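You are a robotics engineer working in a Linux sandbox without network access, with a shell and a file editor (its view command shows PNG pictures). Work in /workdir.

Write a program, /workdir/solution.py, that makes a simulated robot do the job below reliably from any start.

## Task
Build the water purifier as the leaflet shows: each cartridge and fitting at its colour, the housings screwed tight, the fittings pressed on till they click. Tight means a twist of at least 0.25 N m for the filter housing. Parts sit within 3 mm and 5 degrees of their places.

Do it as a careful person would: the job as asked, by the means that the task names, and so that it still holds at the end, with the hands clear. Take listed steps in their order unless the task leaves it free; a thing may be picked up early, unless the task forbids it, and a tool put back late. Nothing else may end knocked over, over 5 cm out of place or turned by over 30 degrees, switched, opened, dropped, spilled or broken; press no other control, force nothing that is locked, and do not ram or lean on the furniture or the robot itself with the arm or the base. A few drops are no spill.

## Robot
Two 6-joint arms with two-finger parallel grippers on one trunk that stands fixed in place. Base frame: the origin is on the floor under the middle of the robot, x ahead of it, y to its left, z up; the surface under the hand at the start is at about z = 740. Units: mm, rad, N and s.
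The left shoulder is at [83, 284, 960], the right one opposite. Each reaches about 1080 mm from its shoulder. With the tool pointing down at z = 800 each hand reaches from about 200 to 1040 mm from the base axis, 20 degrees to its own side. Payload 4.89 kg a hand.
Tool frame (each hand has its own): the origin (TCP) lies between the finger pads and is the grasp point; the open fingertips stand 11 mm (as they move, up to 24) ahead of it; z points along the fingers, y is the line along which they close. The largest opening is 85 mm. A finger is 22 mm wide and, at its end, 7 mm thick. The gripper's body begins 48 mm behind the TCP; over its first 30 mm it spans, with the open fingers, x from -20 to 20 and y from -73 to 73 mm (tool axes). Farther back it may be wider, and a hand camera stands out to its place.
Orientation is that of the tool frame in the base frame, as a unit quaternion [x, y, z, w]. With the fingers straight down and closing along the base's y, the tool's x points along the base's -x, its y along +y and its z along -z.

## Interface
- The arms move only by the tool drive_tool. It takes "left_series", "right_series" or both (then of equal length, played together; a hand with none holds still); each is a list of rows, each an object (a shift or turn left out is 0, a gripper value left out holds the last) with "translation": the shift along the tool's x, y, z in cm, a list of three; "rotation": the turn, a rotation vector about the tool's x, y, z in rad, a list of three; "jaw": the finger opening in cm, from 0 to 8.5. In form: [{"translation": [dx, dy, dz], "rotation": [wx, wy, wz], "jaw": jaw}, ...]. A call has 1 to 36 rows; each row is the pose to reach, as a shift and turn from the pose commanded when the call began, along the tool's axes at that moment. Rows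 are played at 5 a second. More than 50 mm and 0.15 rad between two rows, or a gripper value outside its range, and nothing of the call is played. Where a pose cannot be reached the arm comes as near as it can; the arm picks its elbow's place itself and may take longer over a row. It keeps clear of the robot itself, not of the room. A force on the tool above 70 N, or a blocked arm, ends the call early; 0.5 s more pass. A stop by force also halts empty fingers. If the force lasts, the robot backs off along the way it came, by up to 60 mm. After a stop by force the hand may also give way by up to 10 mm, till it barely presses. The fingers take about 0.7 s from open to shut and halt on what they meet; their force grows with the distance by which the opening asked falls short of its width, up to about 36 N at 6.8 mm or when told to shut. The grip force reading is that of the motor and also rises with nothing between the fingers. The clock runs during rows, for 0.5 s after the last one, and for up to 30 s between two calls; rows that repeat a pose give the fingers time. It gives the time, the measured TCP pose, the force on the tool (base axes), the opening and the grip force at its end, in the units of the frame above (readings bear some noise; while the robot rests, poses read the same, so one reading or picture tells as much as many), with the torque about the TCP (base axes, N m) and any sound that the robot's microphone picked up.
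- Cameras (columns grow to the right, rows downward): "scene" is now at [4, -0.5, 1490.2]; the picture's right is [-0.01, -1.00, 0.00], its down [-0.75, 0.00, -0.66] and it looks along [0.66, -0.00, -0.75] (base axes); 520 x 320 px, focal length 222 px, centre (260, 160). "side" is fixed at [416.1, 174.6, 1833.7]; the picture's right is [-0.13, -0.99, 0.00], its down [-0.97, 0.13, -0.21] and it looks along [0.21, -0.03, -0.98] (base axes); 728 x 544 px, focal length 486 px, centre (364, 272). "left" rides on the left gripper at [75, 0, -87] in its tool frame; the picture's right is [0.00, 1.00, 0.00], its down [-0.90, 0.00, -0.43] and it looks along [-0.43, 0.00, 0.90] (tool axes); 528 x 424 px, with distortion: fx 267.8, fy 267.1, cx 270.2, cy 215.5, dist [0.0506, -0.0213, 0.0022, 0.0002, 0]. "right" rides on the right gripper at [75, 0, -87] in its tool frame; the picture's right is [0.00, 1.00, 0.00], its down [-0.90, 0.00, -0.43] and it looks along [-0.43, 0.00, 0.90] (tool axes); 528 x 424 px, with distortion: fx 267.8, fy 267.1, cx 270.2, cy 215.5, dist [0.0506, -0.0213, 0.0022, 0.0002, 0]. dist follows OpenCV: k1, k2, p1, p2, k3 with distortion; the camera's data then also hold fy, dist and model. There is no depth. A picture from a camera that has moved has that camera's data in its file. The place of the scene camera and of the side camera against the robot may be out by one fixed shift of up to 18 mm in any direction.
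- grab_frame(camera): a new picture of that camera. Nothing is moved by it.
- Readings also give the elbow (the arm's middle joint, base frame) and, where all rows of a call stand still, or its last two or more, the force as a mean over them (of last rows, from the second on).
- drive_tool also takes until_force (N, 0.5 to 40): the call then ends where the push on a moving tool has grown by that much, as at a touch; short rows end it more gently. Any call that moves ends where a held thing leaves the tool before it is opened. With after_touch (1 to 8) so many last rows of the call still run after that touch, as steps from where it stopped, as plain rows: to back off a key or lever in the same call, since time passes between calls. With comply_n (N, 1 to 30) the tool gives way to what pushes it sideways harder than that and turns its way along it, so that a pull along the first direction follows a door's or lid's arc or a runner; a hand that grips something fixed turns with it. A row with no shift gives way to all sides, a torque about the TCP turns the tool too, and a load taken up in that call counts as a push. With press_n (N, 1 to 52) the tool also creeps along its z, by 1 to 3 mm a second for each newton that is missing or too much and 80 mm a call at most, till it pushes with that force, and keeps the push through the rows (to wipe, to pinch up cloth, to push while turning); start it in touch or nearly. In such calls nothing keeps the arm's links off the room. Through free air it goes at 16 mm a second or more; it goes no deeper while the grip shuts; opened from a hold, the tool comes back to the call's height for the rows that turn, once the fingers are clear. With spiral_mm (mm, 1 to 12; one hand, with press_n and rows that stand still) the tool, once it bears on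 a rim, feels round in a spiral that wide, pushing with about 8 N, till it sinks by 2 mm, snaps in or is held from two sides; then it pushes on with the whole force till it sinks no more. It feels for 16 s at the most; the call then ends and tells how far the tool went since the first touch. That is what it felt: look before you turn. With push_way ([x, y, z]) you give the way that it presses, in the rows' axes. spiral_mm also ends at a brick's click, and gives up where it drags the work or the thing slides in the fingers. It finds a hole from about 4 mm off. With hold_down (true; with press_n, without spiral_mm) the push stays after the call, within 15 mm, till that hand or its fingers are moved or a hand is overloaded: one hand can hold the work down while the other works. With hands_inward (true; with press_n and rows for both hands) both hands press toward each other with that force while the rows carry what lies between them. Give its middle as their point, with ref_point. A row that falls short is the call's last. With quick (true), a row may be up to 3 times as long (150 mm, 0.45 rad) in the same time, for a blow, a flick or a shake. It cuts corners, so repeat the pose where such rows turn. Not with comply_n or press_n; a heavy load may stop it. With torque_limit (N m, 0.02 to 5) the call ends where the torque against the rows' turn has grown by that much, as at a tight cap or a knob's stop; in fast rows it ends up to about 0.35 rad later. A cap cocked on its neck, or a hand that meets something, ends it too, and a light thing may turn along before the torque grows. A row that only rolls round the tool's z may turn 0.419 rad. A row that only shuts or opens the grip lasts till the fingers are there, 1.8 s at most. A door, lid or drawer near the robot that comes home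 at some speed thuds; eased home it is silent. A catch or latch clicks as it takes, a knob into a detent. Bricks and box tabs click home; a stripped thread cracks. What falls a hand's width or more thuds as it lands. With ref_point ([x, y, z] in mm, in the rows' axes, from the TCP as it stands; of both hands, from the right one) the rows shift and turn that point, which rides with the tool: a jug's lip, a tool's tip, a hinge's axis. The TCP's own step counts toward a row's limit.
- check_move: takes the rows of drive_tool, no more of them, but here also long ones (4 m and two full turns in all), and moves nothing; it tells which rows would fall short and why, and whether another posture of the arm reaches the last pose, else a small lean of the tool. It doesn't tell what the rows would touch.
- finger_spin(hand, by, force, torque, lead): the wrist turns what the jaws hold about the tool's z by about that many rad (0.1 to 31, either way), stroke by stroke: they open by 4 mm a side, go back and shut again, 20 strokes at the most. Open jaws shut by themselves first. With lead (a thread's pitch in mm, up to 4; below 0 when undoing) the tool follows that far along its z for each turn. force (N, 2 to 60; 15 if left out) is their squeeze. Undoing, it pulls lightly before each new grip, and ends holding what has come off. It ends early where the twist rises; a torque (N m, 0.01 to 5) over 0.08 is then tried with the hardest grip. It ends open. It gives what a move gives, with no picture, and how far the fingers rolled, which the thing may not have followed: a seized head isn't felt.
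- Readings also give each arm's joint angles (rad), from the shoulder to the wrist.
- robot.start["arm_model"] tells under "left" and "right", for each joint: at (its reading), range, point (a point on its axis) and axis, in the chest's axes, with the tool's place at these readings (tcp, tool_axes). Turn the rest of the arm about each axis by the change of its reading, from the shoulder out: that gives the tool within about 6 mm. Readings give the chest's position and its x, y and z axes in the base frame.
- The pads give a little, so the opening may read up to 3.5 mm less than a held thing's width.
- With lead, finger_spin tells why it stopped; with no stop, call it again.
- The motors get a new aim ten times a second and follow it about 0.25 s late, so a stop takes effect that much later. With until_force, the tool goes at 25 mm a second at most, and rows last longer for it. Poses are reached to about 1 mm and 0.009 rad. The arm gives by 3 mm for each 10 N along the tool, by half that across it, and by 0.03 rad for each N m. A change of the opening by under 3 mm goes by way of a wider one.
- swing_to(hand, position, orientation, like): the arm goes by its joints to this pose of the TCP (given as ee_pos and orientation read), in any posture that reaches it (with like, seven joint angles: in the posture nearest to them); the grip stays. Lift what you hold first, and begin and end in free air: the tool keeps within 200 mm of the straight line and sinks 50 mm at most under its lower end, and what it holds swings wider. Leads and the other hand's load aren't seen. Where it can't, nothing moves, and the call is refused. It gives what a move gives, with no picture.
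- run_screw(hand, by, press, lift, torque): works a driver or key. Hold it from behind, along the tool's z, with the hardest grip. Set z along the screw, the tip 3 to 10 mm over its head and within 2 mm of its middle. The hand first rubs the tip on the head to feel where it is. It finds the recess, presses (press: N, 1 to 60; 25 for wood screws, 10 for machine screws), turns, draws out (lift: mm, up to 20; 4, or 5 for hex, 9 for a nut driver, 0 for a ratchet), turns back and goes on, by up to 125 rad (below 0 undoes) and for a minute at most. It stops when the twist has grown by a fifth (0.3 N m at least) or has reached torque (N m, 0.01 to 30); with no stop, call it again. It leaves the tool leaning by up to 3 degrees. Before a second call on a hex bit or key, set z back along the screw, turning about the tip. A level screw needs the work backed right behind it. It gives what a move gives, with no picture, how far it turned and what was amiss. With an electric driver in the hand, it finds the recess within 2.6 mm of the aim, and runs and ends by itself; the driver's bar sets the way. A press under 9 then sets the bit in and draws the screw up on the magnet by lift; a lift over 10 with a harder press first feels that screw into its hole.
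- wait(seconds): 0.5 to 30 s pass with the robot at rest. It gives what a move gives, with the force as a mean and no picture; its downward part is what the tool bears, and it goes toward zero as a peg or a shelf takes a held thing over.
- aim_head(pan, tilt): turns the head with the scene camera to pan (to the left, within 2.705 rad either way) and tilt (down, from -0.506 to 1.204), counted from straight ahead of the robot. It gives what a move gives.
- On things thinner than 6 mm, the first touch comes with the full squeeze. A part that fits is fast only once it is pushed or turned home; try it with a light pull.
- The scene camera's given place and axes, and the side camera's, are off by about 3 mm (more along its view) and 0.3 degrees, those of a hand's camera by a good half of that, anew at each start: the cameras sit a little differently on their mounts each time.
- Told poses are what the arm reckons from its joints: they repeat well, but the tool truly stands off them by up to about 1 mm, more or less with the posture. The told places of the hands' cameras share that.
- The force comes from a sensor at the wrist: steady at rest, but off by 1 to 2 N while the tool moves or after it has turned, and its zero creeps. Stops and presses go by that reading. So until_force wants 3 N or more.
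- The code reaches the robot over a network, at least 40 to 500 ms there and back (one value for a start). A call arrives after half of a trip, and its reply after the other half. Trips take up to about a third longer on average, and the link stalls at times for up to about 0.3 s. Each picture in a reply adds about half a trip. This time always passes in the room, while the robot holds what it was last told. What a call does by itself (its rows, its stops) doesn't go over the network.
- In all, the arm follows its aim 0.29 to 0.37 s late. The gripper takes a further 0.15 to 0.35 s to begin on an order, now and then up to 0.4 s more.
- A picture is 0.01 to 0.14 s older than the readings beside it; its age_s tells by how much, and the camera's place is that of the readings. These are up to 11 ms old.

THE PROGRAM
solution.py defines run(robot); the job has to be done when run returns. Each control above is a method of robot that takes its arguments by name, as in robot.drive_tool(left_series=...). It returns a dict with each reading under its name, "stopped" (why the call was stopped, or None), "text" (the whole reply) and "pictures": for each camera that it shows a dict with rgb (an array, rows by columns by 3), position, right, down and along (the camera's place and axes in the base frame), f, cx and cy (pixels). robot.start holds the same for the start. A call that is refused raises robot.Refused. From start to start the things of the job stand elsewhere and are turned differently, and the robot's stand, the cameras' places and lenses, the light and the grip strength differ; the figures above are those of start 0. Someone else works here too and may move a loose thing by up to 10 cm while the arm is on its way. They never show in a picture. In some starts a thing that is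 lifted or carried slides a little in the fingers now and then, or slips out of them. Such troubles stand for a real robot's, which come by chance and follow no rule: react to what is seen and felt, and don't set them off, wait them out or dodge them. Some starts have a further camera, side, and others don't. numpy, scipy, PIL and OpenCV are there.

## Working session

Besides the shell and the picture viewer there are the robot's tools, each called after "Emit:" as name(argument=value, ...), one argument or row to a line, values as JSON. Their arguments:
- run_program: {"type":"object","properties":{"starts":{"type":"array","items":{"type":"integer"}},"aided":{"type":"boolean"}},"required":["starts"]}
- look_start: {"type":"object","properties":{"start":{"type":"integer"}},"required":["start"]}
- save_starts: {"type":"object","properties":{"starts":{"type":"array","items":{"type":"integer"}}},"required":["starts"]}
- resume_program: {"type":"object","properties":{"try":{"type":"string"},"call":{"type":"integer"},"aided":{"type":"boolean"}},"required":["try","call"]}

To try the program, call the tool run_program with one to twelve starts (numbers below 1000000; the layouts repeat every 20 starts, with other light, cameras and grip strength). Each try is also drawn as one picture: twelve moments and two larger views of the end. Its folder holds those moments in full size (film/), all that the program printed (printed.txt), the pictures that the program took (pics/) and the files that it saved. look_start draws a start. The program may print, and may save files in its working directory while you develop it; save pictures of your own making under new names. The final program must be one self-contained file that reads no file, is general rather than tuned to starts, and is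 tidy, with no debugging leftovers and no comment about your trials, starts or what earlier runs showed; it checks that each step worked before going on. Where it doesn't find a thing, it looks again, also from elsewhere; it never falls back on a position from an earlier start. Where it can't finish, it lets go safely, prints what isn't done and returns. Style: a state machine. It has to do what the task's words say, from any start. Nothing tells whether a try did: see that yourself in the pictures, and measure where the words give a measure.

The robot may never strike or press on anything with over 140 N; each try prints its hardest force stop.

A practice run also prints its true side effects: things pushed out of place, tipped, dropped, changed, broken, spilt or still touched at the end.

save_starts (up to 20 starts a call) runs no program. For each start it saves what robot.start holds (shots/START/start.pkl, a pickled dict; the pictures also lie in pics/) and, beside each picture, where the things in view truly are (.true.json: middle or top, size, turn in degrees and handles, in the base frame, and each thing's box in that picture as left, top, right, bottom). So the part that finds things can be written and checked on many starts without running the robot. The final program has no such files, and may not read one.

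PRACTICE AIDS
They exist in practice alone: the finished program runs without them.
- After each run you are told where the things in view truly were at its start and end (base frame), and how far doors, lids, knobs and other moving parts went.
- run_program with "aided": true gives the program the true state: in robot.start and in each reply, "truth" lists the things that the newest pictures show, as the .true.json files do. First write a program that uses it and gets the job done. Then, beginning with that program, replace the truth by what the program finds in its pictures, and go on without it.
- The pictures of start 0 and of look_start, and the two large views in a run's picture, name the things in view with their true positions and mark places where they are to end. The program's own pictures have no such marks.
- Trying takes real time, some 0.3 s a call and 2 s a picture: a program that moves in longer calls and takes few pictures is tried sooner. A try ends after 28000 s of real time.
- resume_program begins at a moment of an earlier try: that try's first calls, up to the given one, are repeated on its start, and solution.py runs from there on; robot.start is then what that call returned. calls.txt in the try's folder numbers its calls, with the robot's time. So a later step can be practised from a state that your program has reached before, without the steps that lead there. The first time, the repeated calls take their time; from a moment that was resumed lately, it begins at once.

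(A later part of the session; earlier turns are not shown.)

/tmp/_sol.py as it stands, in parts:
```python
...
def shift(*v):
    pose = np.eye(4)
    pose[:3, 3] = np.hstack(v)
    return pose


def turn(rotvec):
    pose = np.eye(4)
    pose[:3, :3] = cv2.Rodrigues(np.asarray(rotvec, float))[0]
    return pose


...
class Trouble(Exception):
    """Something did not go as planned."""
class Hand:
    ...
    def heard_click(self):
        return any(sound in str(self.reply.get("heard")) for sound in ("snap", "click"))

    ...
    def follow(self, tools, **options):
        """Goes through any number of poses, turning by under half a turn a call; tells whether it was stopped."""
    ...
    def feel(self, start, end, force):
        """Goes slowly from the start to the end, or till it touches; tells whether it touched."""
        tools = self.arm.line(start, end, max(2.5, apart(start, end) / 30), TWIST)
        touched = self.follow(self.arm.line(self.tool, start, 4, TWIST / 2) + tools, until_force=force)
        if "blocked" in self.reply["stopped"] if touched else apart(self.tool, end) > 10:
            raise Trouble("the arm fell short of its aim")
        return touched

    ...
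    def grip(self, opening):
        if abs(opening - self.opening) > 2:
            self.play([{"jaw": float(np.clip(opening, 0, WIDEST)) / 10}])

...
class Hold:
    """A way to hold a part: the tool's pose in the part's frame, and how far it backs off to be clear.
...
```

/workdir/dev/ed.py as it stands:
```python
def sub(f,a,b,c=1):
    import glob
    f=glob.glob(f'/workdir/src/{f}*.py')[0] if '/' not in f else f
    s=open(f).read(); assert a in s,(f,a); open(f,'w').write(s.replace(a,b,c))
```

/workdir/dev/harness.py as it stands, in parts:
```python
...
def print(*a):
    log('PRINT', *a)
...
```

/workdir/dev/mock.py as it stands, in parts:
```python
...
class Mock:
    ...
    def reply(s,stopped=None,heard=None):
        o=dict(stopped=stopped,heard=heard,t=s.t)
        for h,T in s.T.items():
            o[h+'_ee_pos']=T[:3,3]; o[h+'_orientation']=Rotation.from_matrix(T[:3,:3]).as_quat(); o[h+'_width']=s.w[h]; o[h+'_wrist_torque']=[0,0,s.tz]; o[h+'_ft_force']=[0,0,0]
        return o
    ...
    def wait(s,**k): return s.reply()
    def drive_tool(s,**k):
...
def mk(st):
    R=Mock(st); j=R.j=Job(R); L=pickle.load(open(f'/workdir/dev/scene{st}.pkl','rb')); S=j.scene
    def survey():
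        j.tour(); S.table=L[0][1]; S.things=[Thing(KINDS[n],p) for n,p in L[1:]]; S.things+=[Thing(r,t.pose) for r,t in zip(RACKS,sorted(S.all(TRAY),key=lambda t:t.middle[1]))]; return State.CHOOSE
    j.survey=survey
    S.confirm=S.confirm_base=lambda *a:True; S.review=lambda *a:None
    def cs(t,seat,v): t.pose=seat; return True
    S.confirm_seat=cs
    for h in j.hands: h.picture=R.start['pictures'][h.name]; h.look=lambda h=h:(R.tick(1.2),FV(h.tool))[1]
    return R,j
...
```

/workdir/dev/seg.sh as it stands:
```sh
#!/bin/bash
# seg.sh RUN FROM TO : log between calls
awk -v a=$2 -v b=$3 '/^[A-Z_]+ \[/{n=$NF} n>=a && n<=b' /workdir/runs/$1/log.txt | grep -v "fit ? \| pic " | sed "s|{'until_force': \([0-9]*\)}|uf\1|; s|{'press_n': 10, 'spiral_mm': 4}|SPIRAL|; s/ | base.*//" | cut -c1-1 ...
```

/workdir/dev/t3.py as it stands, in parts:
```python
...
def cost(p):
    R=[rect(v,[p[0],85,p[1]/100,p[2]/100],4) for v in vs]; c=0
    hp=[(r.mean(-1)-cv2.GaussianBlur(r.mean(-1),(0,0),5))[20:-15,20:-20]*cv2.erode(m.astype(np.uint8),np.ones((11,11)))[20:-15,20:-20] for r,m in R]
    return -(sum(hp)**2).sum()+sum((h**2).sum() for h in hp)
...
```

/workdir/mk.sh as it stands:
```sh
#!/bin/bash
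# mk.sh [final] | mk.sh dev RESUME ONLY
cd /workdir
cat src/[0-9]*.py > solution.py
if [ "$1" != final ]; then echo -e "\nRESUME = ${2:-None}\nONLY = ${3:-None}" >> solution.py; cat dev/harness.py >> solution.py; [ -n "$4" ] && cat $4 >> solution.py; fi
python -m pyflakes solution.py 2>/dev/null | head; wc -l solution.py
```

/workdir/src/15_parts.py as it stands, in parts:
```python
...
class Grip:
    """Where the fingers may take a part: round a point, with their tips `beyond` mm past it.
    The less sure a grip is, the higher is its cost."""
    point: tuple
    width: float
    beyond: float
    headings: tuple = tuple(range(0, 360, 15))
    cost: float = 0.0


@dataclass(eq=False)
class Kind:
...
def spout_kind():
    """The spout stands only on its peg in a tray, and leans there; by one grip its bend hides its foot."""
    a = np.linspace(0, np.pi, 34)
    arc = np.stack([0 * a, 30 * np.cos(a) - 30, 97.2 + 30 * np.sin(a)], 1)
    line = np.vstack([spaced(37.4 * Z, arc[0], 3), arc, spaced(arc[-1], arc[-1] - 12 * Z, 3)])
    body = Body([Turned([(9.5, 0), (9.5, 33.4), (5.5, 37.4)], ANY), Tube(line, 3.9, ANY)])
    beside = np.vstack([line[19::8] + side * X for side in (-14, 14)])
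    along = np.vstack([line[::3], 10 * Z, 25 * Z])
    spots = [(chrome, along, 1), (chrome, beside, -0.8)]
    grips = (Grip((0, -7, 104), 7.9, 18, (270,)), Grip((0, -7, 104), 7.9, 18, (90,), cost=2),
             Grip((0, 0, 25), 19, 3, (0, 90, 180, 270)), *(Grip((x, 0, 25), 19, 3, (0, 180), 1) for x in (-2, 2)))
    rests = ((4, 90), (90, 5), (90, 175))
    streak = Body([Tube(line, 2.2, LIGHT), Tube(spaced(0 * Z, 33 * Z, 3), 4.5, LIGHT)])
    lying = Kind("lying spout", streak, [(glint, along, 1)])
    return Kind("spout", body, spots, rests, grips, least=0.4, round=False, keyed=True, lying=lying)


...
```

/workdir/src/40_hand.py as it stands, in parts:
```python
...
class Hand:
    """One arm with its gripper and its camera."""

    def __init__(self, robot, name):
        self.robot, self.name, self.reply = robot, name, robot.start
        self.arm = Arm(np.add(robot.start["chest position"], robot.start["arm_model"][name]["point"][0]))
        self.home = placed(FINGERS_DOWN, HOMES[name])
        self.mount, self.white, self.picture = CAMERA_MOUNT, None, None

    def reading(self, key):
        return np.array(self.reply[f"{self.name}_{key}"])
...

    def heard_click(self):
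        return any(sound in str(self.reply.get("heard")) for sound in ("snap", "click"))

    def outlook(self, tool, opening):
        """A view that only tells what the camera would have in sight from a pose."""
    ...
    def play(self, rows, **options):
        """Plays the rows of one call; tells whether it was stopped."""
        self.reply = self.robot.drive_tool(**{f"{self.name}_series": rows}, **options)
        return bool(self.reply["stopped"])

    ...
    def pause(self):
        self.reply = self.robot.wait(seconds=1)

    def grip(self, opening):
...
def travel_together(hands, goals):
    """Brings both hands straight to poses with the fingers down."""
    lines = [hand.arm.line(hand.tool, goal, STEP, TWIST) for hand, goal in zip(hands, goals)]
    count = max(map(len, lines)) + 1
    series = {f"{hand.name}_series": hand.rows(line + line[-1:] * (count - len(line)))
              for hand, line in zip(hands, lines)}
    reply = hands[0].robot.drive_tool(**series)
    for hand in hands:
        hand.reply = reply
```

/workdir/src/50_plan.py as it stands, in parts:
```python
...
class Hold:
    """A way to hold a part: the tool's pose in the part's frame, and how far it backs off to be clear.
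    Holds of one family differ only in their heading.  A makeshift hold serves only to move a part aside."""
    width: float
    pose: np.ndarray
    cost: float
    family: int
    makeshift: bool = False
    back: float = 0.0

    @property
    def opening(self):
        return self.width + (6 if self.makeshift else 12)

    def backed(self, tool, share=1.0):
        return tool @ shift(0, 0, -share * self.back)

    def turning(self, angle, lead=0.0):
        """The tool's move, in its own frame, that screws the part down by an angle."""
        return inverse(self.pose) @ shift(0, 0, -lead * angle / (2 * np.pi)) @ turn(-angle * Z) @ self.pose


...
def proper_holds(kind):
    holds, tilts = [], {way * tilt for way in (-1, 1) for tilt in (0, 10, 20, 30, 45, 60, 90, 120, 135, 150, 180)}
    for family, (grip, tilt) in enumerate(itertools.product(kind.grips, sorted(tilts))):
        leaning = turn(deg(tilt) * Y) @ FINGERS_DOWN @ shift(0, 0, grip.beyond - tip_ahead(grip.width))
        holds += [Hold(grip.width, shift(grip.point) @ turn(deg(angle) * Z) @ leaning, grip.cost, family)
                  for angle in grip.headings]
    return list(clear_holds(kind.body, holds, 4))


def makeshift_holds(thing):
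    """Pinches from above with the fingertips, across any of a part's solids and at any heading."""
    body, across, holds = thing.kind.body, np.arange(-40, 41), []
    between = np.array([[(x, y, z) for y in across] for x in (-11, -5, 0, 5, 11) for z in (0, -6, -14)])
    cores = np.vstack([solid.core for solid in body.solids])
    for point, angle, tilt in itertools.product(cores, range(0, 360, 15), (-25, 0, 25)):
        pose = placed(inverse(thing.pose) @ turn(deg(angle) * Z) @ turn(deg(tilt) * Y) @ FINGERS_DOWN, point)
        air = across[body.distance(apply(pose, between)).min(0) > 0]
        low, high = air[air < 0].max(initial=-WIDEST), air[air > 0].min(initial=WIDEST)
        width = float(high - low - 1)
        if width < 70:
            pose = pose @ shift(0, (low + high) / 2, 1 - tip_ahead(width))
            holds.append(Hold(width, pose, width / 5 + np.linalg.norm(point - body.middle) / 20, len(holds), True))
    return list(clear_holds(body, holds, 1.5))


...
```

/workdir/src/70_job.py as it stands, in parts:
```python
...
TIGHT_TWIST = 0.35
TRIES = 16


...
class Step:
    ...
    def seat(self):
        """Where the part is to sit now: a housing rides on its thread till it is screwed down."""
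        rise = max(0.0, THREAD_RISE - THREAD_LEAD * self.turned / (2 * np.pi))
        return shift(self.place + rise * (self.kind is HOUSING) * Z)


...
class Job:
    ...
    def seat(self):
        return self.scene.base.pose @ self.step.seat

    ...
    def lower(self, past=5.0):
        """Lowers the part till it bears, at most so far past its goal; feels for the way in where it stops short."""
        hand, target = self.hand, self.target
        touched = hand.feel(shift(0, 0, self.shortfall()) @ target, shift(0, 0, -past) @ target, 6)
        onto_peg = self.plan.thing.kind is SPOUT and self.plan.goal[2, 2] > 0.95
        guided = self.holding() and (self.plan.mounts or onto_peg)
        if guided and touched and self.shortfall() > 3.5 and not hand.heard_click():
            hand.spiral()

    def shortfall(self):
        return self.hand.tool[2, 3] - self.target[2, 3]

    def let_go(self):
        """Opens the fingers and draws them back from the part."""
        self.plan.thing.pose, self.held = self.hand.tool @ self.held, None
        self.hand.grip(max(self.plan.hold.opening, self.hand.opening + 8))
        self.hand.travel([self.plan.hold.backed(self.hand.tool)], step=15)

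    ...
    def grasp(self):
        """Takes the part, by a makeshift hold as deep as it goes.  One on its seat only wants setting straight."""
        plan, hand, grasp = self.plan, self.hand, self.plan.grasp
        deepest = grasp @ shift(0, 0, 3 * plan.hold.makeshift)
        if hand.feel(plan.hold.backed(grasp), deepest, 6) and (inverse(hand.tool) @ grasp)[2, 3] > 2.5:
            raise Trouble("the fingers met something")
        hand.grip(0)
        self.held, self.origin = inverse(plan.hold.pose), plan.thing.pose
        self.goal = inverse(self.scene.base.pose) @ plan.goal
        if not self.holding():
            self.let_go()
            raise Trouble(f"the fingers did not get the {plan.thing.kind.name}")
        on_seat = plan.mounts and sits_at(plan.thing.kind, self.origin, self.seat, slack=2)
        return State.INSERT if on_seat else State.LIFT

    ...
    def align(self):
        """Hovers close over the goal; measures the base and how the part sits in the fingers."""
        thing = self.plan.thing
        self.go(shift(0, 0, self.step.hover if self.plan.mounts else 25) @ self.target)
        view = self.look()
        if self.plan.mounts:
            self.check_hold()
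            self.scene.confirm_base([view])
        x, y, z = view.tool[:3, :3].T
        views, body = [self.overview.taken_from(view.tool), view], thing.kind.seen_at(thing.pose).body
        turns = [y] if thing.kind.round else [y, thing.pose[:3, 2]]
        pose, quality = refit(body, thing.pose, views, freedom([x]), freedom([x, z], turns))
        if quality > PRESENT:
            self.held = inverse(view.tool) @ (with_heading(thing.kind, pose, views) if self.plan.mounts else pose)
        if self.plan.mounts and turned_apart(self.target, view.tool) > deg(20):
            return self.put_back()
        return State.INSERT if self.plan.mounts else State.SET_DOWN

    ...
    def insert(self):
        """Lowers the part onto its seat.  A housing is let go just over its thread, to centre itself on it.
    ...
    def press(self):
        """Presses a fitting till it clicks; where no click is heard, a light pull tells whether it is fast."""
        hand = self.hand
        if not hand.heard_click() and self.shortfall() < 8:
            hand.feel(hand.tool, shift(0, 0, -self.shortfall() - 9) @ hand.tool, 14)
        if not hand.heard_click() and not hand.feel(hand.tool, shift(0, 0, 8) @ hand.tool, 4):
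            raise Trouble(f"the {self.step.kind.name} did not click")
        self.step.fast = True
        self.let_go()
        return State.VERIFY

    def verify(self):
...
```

```bash
cd /workdir; cat > /tmp/e.py <<'EOF'
import sys; sys.path.insert(0,'/workdir/dev')
from ed import sub
sub('40','''    """One arm with its gripper and its camera."""
''','''    """One arm with its gripper and its camera.  It notes whether a fitting has clicked and not popped off since."""
''')
sub('40','''        self.mount, self.white, self.picture = CAMERA_MOUNT, None, None
''','''        self.mount, self.white, self.picture, self.clicked = CAMERA_MOUNT, None, None, False

    def note(self, reply):
        self.reply, heard = reply, str(reply.get("heard"))
        self.clicked = "snap" in heard or "click" in heard or self.clicked and "pop" not in heard
''')
sub('40','''    def heard_click(self):
        return any(sound in str(self.reply.get("heard")) for sound in ("snap", "click"))

''','')
sub('40','''        self.reply = self.robot.drive_tool(**{f"{self.name}_series": rows}, **options)
''','''        self.note(self.robot.drive_tool(**{f"{self.name}_series": rows}, **options))
''')
sub('40','''        self.reply = self.robot.wait(seconds=1)
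''','''        self.note(self.robot.wait(seconds=1))
''')
sub('40','''        hand.reply = reply
''','''        hand.note(reply)
''')
sub('70','''self.shortfall() > 3.5 and not hand.heard_click():''','''self.shortfall() > 3.5 and not hand.clicked:''')
sub('70','''        """Presses a fitting till it clicks; where no click is heard, a light pull tells whether it is fast."""
        hand = self.hand
        if not hand.heard_click() and self.shortfall() < 8:
            hand.feel(hand.tool, shift(0, 0, -self.shortfall() - 9) @ hand.tool, 14)
        if not hand.heard_click() and not hand.feel(hand.tool, shift(0, 0, 8) @ hand.tool, 4):
            raise Trouble(f"the {self.step.kind.name} did not click")
        self.step.fast = True
        self.let_go()
        return State.VERIFY
''','''        """Presses a fitting till it clicks, and bears on it while the fingers open, since a light pull pops it off."""
        hand, step = self.hand, self.step
        if not hand.clicked and self.shortfall() < 8:
            hand.feel(hand.tool, shift(0, 0, -self.shortfall() - 9) @ hand.tool, 14)
        if hand.clicked or self.shortfall() < 8:
            hand.follow([shift(0, 0, -2) @ hand.tool] * 3)
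        if not hand.clicked:
            raise Trouble(f"the {step.kind.name} did not click")
        self.let_go()
        step.fast = hand.clicked
        if not step.fast:
            print(f"the {step.kind.name} has popped off")
        return State.VERIFY if step.fast else State.CHOOSE
''')
sub('70','''            raise Trouble("the fingers met something")
        hand.grip(0)
        self.held,''','''            raise Trouble("the fingers met something")
        hand.clicked = False
        hand.grip(0)
        self.held,''')
sub('15','''    The less sure a grip is, the higher is its cost."""''','''    The less sure a grip is, the higher is its cost.  In a blind one the camera cannot tell how the part sits."""''')
sub('15','''    cost: float = 0.0

''','''    cost: float = 0.0
    blind: bool = False

''')
sub('15','''(90,), cost=2),''','''(90,), cost=2, blind=True),''')
sub('50','''    family: int
    makeshift: bool = False
''','''    family: int
    blind: bool = False
    makeshift: bool = False
''')
sub('50','''turn(deg(angle) * Z) @ leaning, grip.cost, family)''','''turn(deg(angle) * Z) @ leaning, grip.cost, family, grip.blind)''')
sub('50','''            holds.append(Hold(width, pose, width / 5 + np.linalg.norm(point - body.middle) / 20, len(holds), True))
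''','''            cost = width / 5 + np.linalg.norm(point - body.middle) / 20
            holds.append(Hold(width, pose, cost, len(holds), makeshift=True))
''')
sub('70','''        if quality > PRESENT:
            self.held =''','''        if quality > PRESENT and not self.plan.hold.blind:
            self.held =''')
EOF
python /tmp/e.py; ./mk.sh final; python dev/lint.py; awk 'length>120' solution.py; grep -n "Hold(\|Grip(" solution.py | cut -c1-170; dev/seg.sh 038_start220 412 470 | cut -c1-150 | head -90
```

```text
2188 solution.py
undefined self top
ok
435:    return Kind("sealing ring", body, spots, grips=(Grip((0, 0, 1.8), 59, 3.3),), least=0.5)
441:    return Kind(f"{name} cartridge", body, spots, tilted(0, 90), (Grip((0, 0, 74), 39, 13),), least=0.55)
448:    grips = tuple(Grip((0, 0, z), 23.5, 3.5, cost=cost) for z, cost in ((15.5, 0), (17.7, 1.2), (10.8, 1.2)))
456:    return Kind("filter housing", body, spots, tilted(0, 90), (Grip((0, 0, 101), 58, 14),))
463:    return Kind("tap knob", body, spots, tilted(0, 71, 90, 180), (Grip((0, 0, 17), 27.5, 4),), least=0.48)
471:    grips = (Grip((0, 0, 19.5), 34, 4),)
480:    grips = (Grip((-7, 0, 19), 32.4, 4, (90, 270)), Grip((0, 0, 19), 18.5, 4, (0, 180)),
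481:             *(Grip((-7, side, 19), 32.4, 4, (81, 99, 261, 279), 2) for side in (-3.5, 3.5)))
495:    grips = (Grip((0, -7, 104), 7.9, 18, (270,)), Grip((0, -7, 104), 7.9, 18, (90,), cost=2, blind=True),
496:             Grip((0, 0, 25), 19, 3, (0, 90, 180, 270)), *(Grip((x, 0, 25), 19, 3, (0, 180), 1) for x in (-2, 2)))
1439:        holds += [Hold(grip.width, shift(grip.point) @ turn(deg(angle) * Z) @ leaning, grip.cost, family, grip.blind)
1457:            holds.append(Hold(width, pose, cost, len(holds), makeshift=True))
CHOOSE [spout] call 412
    => 
INSPECT [spout] call 412
  413 t982 r 11  p[ 712.6  114.1 1018.9] r0.53 F[ 1.   0.2 -0.1] Tz0.03 w19.8 g0  
  415 t985 r 5  p[ 666.7  -25.4 1020.2] r0.39 F[1.3 1.  0.5] Tz0.02 w19.8 g0  
    => 
CHOOSE [spout] call 416
    plan left spout at [ 669.4 -289.9  808.3] cost 4.9 w7.9 lean 24/20 mount [616.  -49.4 772. ] cpu 0.1
AIM [spout] call 416
  417 t992 r 15  p[ 378.1 -498.1 1250.2] r-0.66 F[0.4 0.4 0.7] Tz0.02 w19.8 g0  
  418 t994 l 1 jaw20  p[ 381.2  328.7 1250.9] r-0.14 F[-0.2  0.8 -0.8] Tz-0.04 w20.1 g0  
  419 t1001 l 28  p[ 627.9 -229.4  991.2] r-2.17 F[ 0.2 -0.7 -0.8] Tz0.24 w20.1 g0  
  420 t1002 l 4  p[ 654.5 -289.9  962.5] r-2.38 F[-0.2 -1.1 -0.4] Tz0.29 w20.1 g0  
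      fit spout v1 w3 d[2.8 0.1 0. ] r[0. 0. 0.] q0.64
      fit spout v1 w3 d[0. 0. 0.] r[0. 0. 0.] q0.64
      fit spout v1 w3 d[-0.  0.  0.] r[ 0.  -0.   0.1] q0.64
  422 t1004 l 2  p[ 656.7 -289.9  922.2] r-2.38 F[ 0.2 -1.8 -0.6] Tz0.34 w20.1 g0  
      fit spout v2 w3 d[-0.6 -0.   0. ] r[0.  0.  0.2] q0.57
      fit spout v2 w3 d[0.4 0.2 0. ] r[-0.  -0.   0.2] q0.58
      fit spout v2 w6 d[ -0.2  -0.1 -16.1] r[-0.1 -2.4 -0. ] q0.60
      fit spout v1 w3 d[-0.6 -0.3  0. ] r[-0.   0.  -0.2] q0.55
    => 
GRASP [spout] call 423
  424 t1013 l 32 uf6 p[ 687.5 -289.2  854.2] r-2.40 F[0.2 0.4 0.3] Tz-0.01 w20.1 g0  
  425 t1014 l 1 jaw0  p[ 687.4 -289.7  854.3] r-2.40 F[ 0.  -0.3  0.3] Tz-0.08 w8.0 g45  
    => 
LIFT [spout] call 425
  426 t1016 l 4  p[ 687.2 -289.6  889.8] r-2.40 F[-0.2  0.9 -0.6] Tz-0.08 w8.0 g45  
    => 
CARRY [spout] call 426
  427 t1019 l 8  p[ 607.8  -48.6 1020.3] r-2.71 F[-0.3  0.7 -1. ] Tz-0.04 w8.0 g44  
    => 
ALIGN [spout] call 428
  429 t1023 l 4  p[607.2 -49.4 907.3] r-2.71 F[-0.2  0.4 -0.6] Tz-0.02 w8.0 g45  
      fit spout v2 w1 d[-1.4  0.2 -0.5] r[-0. -0. -0.] q0.67
      fit spout v2 w1 d[ 0. -0.  0.] r[-0. -0. -0.] q0.67
      fit spout v2 w4 d[ 4.2 -0.5 -3.8] r[ 0.5  4.  -1.3] q0.76
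    => 
INSERT [spout] call 430
  431 t1028 l 13 uf6 p[609.4 -48.8 882.9] r-2.70 F[0.1 1.3 1.1] Tz0.02 w8.0 g45 STOP touch 
    => 
PRESS [spout] call 431
  432 t1030 l 5 uf14 p[609.3 -48.9 882.7] r-2.70 F[0.5 1.4 0.7] Tz-0.03 w8.0 g45 STOP touch 
  433 t1032 l 5 uf4 p[609.1 -49.1 890.1] r-2.70 F[-0.6  0.4 -0.3] Tz-0.01 w8.0 g44  
PRINT press: the spout did not click
RECOVER [spout] call 433
  434 t1034 l wait {'seconds': 1} p[609.1 -49.  890.2] r-2.70 F[-0.2  0.5 -0.3] Tz-0.02 w8.0 g45  
  435 t1037 l 9 uf15 p[609.4 -49.7 908.8] r-2.70 F[-0.1  0.8 -0.4] Tz-0.03 w8.0 g45  
    => 
CARRY [spout] call 435
  436 t1040 l 11  p[ 687.8 -290.1  903.9] r-2.40 F[ 0.3  0.1 -0.6] Tz0.02 w8.0 g45  
    => 
ALIGN [spout] call 437
  438 t1042 l 2  p[ 688.  -289.6  880. ] r-2.40 F[ 0.2  0.1 -0.3] Tz0.04 w8.0 g45  
      fit spout v2 w1 d[0.1 0.  0. ] r[-0. -0.  0.] q0.79
      fit spout v2 w1 d[-0. -0. -0.] r[-0. -0.  0.] q0.79
      fit spout v2 w4 d[11.   0.1  8.3] r[-0.  13.2 -0.1] q0.41
    => 
SET_DOWN [spout] call 439
  440 t1047 l 14 uf6 p[ 688.1 -289.9  854.7] r-2.40 F[-0.3  0.   1.4] Tz-0.02 w8.0 g45 STOP touch 
  441 t1048 l 1 jaw20  p[ 688.  -289.   854.4] r-2.40 F[-0.7  0.4 -0.3] Tz-0.05 w20.5 g0  
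  442 t1051 l 7  p[ 658.2 -289.3  923.1] r-2.38 F[-0.4  0.1 -0.2] Tz-0.05 w20.5 g0  
      fit spout v1 w3 d[0.2 0.2 0. ] r[ 0.  -0.  -0.1] q0.56
      fit spout v1 w3 d[-0.  0.  0.] r[-0. -0.  0.] q0.55
      fit spout v1 w3 d[-0.1 -0.   0. ] r[-0. -0.  0.] q0.56
    => 
CHOOSE [spout] call 443
    => 
INSPECT [spout] call 443
  444 t1057 l 22  p[ 707.9   79.8 1012.4] r0.04 F[-0.6  1.5  0.7] Tz-0.27 w20.5 g0  
  445 t1059 l 3  p[ 712.1  113.1 1019.3] r0.25 F[-0.2  1.4  0.5] Tz-0.29 w20.5 g0  
  447 t1061 l 5  p[ 667.9  -27.  1020.3] r0.46 F[-0.8  1.9  1.2] Tz-0.29 w20.5 g0  
    => 
CHOOSE [spout] call 448
    plan right spout at [ 671.8 -289.8  808.4] cost 5.6 w19 lean 30/30 mount [616.  -49.1 772. ] cpu 0.1
AIM [spout] call 448
  449 t1068 l 13  p[ 381.2  329.4 1251.9] r-0.14 F[0.1 1.6 0.4] Tz-0.31 w20.5 g0  
  450 t1070 r 1 jaw31  p[ 377.9 -498.3 1250.5] r-0.66 F[1.1 0.5 0.4] Tz0.0 w30.8 g0  
  451 t1074 r 15  p[ 648.8 -358.8  926.7] r-1.96 F[ 7.2 -0.5  6.3] Tz0.51 w30.8 g0  
      fit spout v1 w3 d[-0.8 -2.3  0. ] r[ 0.  -0.   2.6] q0.37
      fit spout v1 w3 d[-3.5 -0.2  0. ] r[ 0.  -0.  -2.5] q0.44
      fit spout v1 w3 d[-0.   0.2  0. ] r[-0.  -0.  -0.2] q0.45
  453 t1076 r 3  p[ 690.  -361.2  889.6] r-1.94 F[7.4 0.5 5.9] Tz0.51 w30.8 g0  
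      fit spout v2 w3 d[0.1 0.5 0. ] r[-0.   0.  -0.4] q0.44
      fit spout v2 w3 d[-0.2  0.3  0. ] r[ 0.   0.  -0.7] q0.43
      fit spout v2 w6 d[-0.9  4.9 -2.9] r[-2.6 -5.4 -7.5] q0.65
      fit spout v1 w3 d[0.  0.1 0. ] r[-0.  -0.   0.2] q0.72
    => 
GRASP [spout] call 454
  455 t1086 r 36 uf6 p[ 695.3 -302.9  788.1] r-1.66 F[-1.8 -0.4  0.2] Tz-0.12 w30.8 g0  
```

```bash
cd /workdir; cat > solution.py <<'EOF'
import numpy as np
from scipy.spatial.transform import Rotation as Ro
def run(robot):
    S={'o':robot.start}
    def d(rows,**k):
        S['o']=o=robot.drive_tool(left_series=rows,**k); print(o['left_ee_pos'],o['left_ft_force'],o['left_width'],o.get('heard'),[(t['centre'], t['yaw'], t['tilt']) for t in o['truth'] if 'spout' in t['name'] or 'base' in t['name']]); return o
    def z(*zs,**e):
        R=Ro.from_quat(S['o']['left_orientation']).as_matrix()
        return [{'translation':(R.T@[0,0,v/10]).tolist(),**e} for v in zs]
    for i in range(3):
        if d(z(-2,-2,-2)).get('heard'): break
    d([{'jaw':2}])
    d([{'translation':[0,0,-1.5*k]} for k in range(1,5)])
EOF
```

```text
(no output)
```

Emit:
resume_program(
  try="038_start220",
  call=432,
  aided=true,
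)

```text
start 220: the program ran to its end; ended at 1039 s after 5 calls; force stops 0; side effects: none; picture: runs/042_start220/film.png
truly, at the start (base frame, mm): purifier base middle [670.0, 44.0, 768.0], turned -96.0 degrees; sealing ring middle [583.0, 430.0, 754.0], turned -90.0 degrees; sediment cartridge middle [678.0, -341.0, 789.0], turned -142.0 degrees; top bung middle [492.0, 265.0, 750.0], turned -3.0 degrees; sealing ring middle [583.0, 340.0, 754.0], turned -90.0 degrees; carbon cartridge middle [702.0, -194.0, 789.0], turned -66.0 degrees; top bung middle [528.0, 37.0, 750.0], turned -106.0 degrees; sealing ring middle [583.0, 250.0, 754.0], turned -90.0 degrees; membrane cartridge middle [810.0, -284.0, 789.0], turned 77.0 degrees; top bung middle [821.0, 55.0, 750.0], turned 159.0 degrees; filter housing middle [746.0, 429.0, 801.0], turned 162.0 degrees; filter housing middle [894.0, 392.0, 797.0], turned -177.0 degrees; filter housing middle [763.0, 315.0, 801.0], turned 135.0 degrees; inlet elbow middle [568.0, -206.0, 760.0], turned -131.0 degrees; pressure gauge middle [940.0, -232.0, 754.0], turned 48.0 degrees; tap knob middle [552.0, -56.0, 753.0], turned 41.0 degrees
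truly, at the end (base frame, mm): purifier base middle [668.0, 44.0, 768.0], turned -96.0 degrees; sealing ring middle [697.0, 41.0, 773.0], turned -128.0 degrees; sediment cartridge middle [708.0, 125.0, 829.0], turned -103.0 degrees; top bung middle [698.0, 42.0, 874.0], turned -25.0 degrees; sealing ring middle [707.0, 125.0, 773.0], turned -111.0 degrees; carbon cartridge middle [698.0, 42.0, 829.0], turned -43.0 degrees; top bung middle [708.0, 125.0, 874.0], turned -112.0 degrees; sealing ring middle [689.0, -43.0, 773.0], turned -111.0 degrees; membrane cartridge middle [689.0, -42.0, 829.0], turned 100.0 degrees; top bung middle [688.0, -41.0, 874.0], turned 151.0 degrees; filter housing middle [698.0, 41.0, 832.0], turned 134.0 degrees; filter housing middle [707.0, 124.0, 832.0], turned 154.0 degrees; filter housing middle [689.0, -43.0, 832.0], turned 122.0 degrees; inlet elbow middle [569.0, -206.0, 760.0], turned -131.0 degrees; pressure gauge middle [632.0, 82.0, 787.0], turned -95.0 degrees; tap knob middle [624.0, 15.0, 786.0], turned 35.0 degrees
[609.3, -49.2, 882.7] [0.0, 2.5, 4.4] 8.0 None [([668.0, 44.0, 768.0], -96.0, 0)]
[609.2, -49.0, 882.6] [-0.4, 2.1, 8.0] 8.0 None [([668.0, 44.0, 768.0], -96.0, 0)]
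[609.2, -49.0, 882.6] [-0.6, 1.9, 11.8] 8.0 None [([668.0, 44.0, 768.0], -96.0, 0)]
[609.1, -49.0, 882.7] [-0.4, 0.9, 0.2] 19.8 None [([668.0, 44.0, 768.0], -96.0, 0)]
[589.5, -47.5, 932.7] [0.1, 0.6, -0.4] 19.8 None [([668.0, 44.0, 768.0], -96.0, 0)]
```

```bash
cd /workdir; grep -B2 "until_force': 4}" runs/02[0-9]*/log.txt runs/03*/log.txt | grep "until_force': 14" | cut -c1-170; grep -c "did not click" runs/028*/printed.txt | grep -v ":0"
cat > solution.py <<'EOF'
import numpy as np
from scipy.spatial.transform import Rotation as Ro
def run(robot):
    S={'o':robot.start}
    def d(rows,**k):
        S['o']=o=robot.drive_tool(left_series=rows,**k); print(o['left_ee_pos'],o['left_ft_force'],o['left_width'],o.get('heard')); return o
    def mv(v,n=3):
        R=Ro.from_quat(S['o']['left_orientation']).as_matrix()
        return [{'translation':(R.T@np.array(v)/10).tolist()}]*n
    robot.grab_frame(camera='left'); robot.grab_frame(camera='right')
    d(mv([0,0,-2]))
    for dx in (2,2,-4,-2,-2,4):
        if d(mv([dx,0,0])).get('heard'): break
    d([{'jaw':2}])
    d([{'translation':[0,0,-1.5*k]} for k in range(1,5)])
    robot.grab_frame(camera='left')
EOF
```

```text
runs/021_start74/log.txt-  511 t1138 r 6 {'until_force': 14} p[496.8 -68.2 802.1] r-1.31 F[0.  0.6 0.8] Tz0.0 w18.9 g29 STOP touch 
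runs/026_start85/log.txt-  502 t1232 r 7 {'until_force': 14} p[ 665.8 -107.9  867.3] r-1.46 F[ 1.8 -6.2 18. ] Tz0.0 w8.1 g22  hardest press of base, trunk or arm so far: 
runs/026_start85/log.txt-  511 t1252 r 4 {'until_force': 14} p[ 664.6 -102.8  866.5] r-1.40 F[-0.4 -4.3 12.6] Tz0.06 w8.1 g22  hardest press of base, trunk or arm so far:
runs/026_start85/log.txt-  520 t1273 r 4 {'until_force': 14} p[ 664.8 -102.6  867.1] r-1.39 F[-2.6 -2.8 11.3] Tz0.11 w8.1 g22  hardest press of base, trunk or arm so far:
runs/038_start220/log.txt-  400 t946 r 8 {'until_force': 14} p[610.3 -50.7 881.7] r0.51 F[-0.2 -0.9  0.6] Tz0.0 w8.0 g44 STOP touch 
runs/038_start220/log.txt-  432 t1030 l 5 {'until_force': 14} p[609.3 -48.9 882.7] r-2.70 F[0.5 1.4 0.7] Tz-0.03 w8.0 g45 STOP touch 
```

Emit:
resume_program(
  try="038_start220",
  call=432,
  aided=true,
)

```text
start 220: the program ran to its end; ended at 1040 s after 7 calls; force stops 0; side effects: none; picture: runs/043_start220/film.png
truly, at the start (base frame, mm): purifier base middle [670.0, 44.0, 768.0], turned -96.0 degrees; sealing ring middle [583.0, 430.0, 754.0], turned -90.0 degrees; sediment cartridge middle [678.0, -341.0, 789.0], turned -142.0 degrees; top bung middle [492.0, 265.0, 750.0], turned -3.0 degrees; sealing ring middle [583.0, 340.0, 754.0], turned -90.0 degrees; carbon cartridge middle [702.0, -194.0, 789.0], turned -66.0 degrees; top bung middle [528.0, 37.0, 750.0], turned -106.0 degrees; sealing ring middle [583.0, 250.0, 754.0], turned -90.0 degrees; membrane cartridge middle [810.0, -284.0, 789.0], turned 77.0 degrees; top bung middle [821.0, 55.0, 750.0], turned 159.0 degrees; filter housing middle [746.0, 429.0, 801.0], turned 162.0 degrees; filter housing middle [894.0, 392.0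, 797.0], turned -177.0 degrees; filter housing middle [763.0, 315.0, 801.0], turned 135.0 degrees; inlet elbow middle [568.0, -206.0, 760.0], turned -131.0 degrees; pressure gauge middle [940.0, -232.0, 754.0], turned 48.0 degrees; tap knob middle [552.0, -56.0, 753.0], turned 41.0 degrees
truly, at the end (base frame, mm): purifier base middle [668.0, 44.0, 768.0], turned -96.0 degrees; sealing ring middle [697.0, 41.0, 773.0], turned -128.0 degrees; sediment cartridge middle [708.0, 124.0, 829.0], turned -111.0 degrees; top bung middle [697.0, 41.0, 874.0], turned -33.0 degrees; sealing ring middle [707.0, 125.0, 773.0], turned -111.0 degrees; carbon cartridge middle [697.0, 41.0, 829.0], turned -42.0 degrees; top bung middle [707.0, 124.0, 874.0], turned -102.0 degrees; sealing ring middle [688.0, -43.0, 773.0], turned -111.0 degrees; membrane cartridge middle [688.0, -42.0, 829.0], turned 100.0 degrees; top bung middle [688.0, -42.0, 874.0], turned 145.0 degrees; filter housing middle [698.0, 41.0, 832.0], turned 133.0 degrees; filter housing middle [707.0, 124.0, 832.0], turned 153.0 degrees; filter housing middle [688.0, -43.0, 832.0], turned 122.0 degrees; inlet elbow middle [569.0, -206.0, 760.0], turned -131.0 degrees; pressure gauge middle [632.0, 82.0, 787.0], turned -95.0 degrees; tap knob middle [624.0, 15.0, 786.0], turned 35.0 degrees
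[609.2, -49.0, 882.7] [0.3, 1.8, 3.8] 8.0 None
[614.2, -49.1, 882.4] [8.1, 1.5, 4.2] 8.0 snap
[614.5, -49.1, 882.4] [-0.2, 0.3, 0.0] 20.5 None
[591.3, -47.2, 936.3] [0.0, 0.4, -0.1] 20.5 None
```

```bash
cd /workdir; cat > /tmp/e.py <<'EOF'
import sys; sys.path.insert(0,'/workdir/dev')
from ed import sub
sub('70','''        """Presses a fitting till it clicks, and bears on it while the fingers open, since a light pull pops it off."""
''','''        """Presses a fitting, and rocks it where it is canted, till it clicks.
        The hand bears on it while the fingers open, since a light pull would pop it off."""
''')
sub('70','''        if hand.clicked or self.shortfall() < 8:
            hand.follow([shift(0, 0, -2) @ hand.tool] * 3)
        if not hand.clicked:
            raise Trouble''','''        for nudge in BEAR_AND_ROCK if hand.clicked or abs(self.shortfall()) < 8 else ():
            hand.follow([shift(self.seat[:3, :3] @ nudge) @ hand.tool] * 3)
            if hand.clicked:
                break
        else:
            raise Trouble''')
sub('70','''TRIES = 16
''','''BEAR_AND_ROCK = ((0, 0, -2.5), (0, 2.5, 0), (0, -5, 0), (2.5, 2.5, 0), (-5, 0, 0), (2.5, 0, 0))
TRIES = 16
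''')
EOF
python /tmp/e.py; ./mk.sh final; python dev/lint.py; awk 'length>120' solution.py; ./mk.sh dev
```

```text
2192 solution.py
undefined self top
ok
2306 solution.py
```

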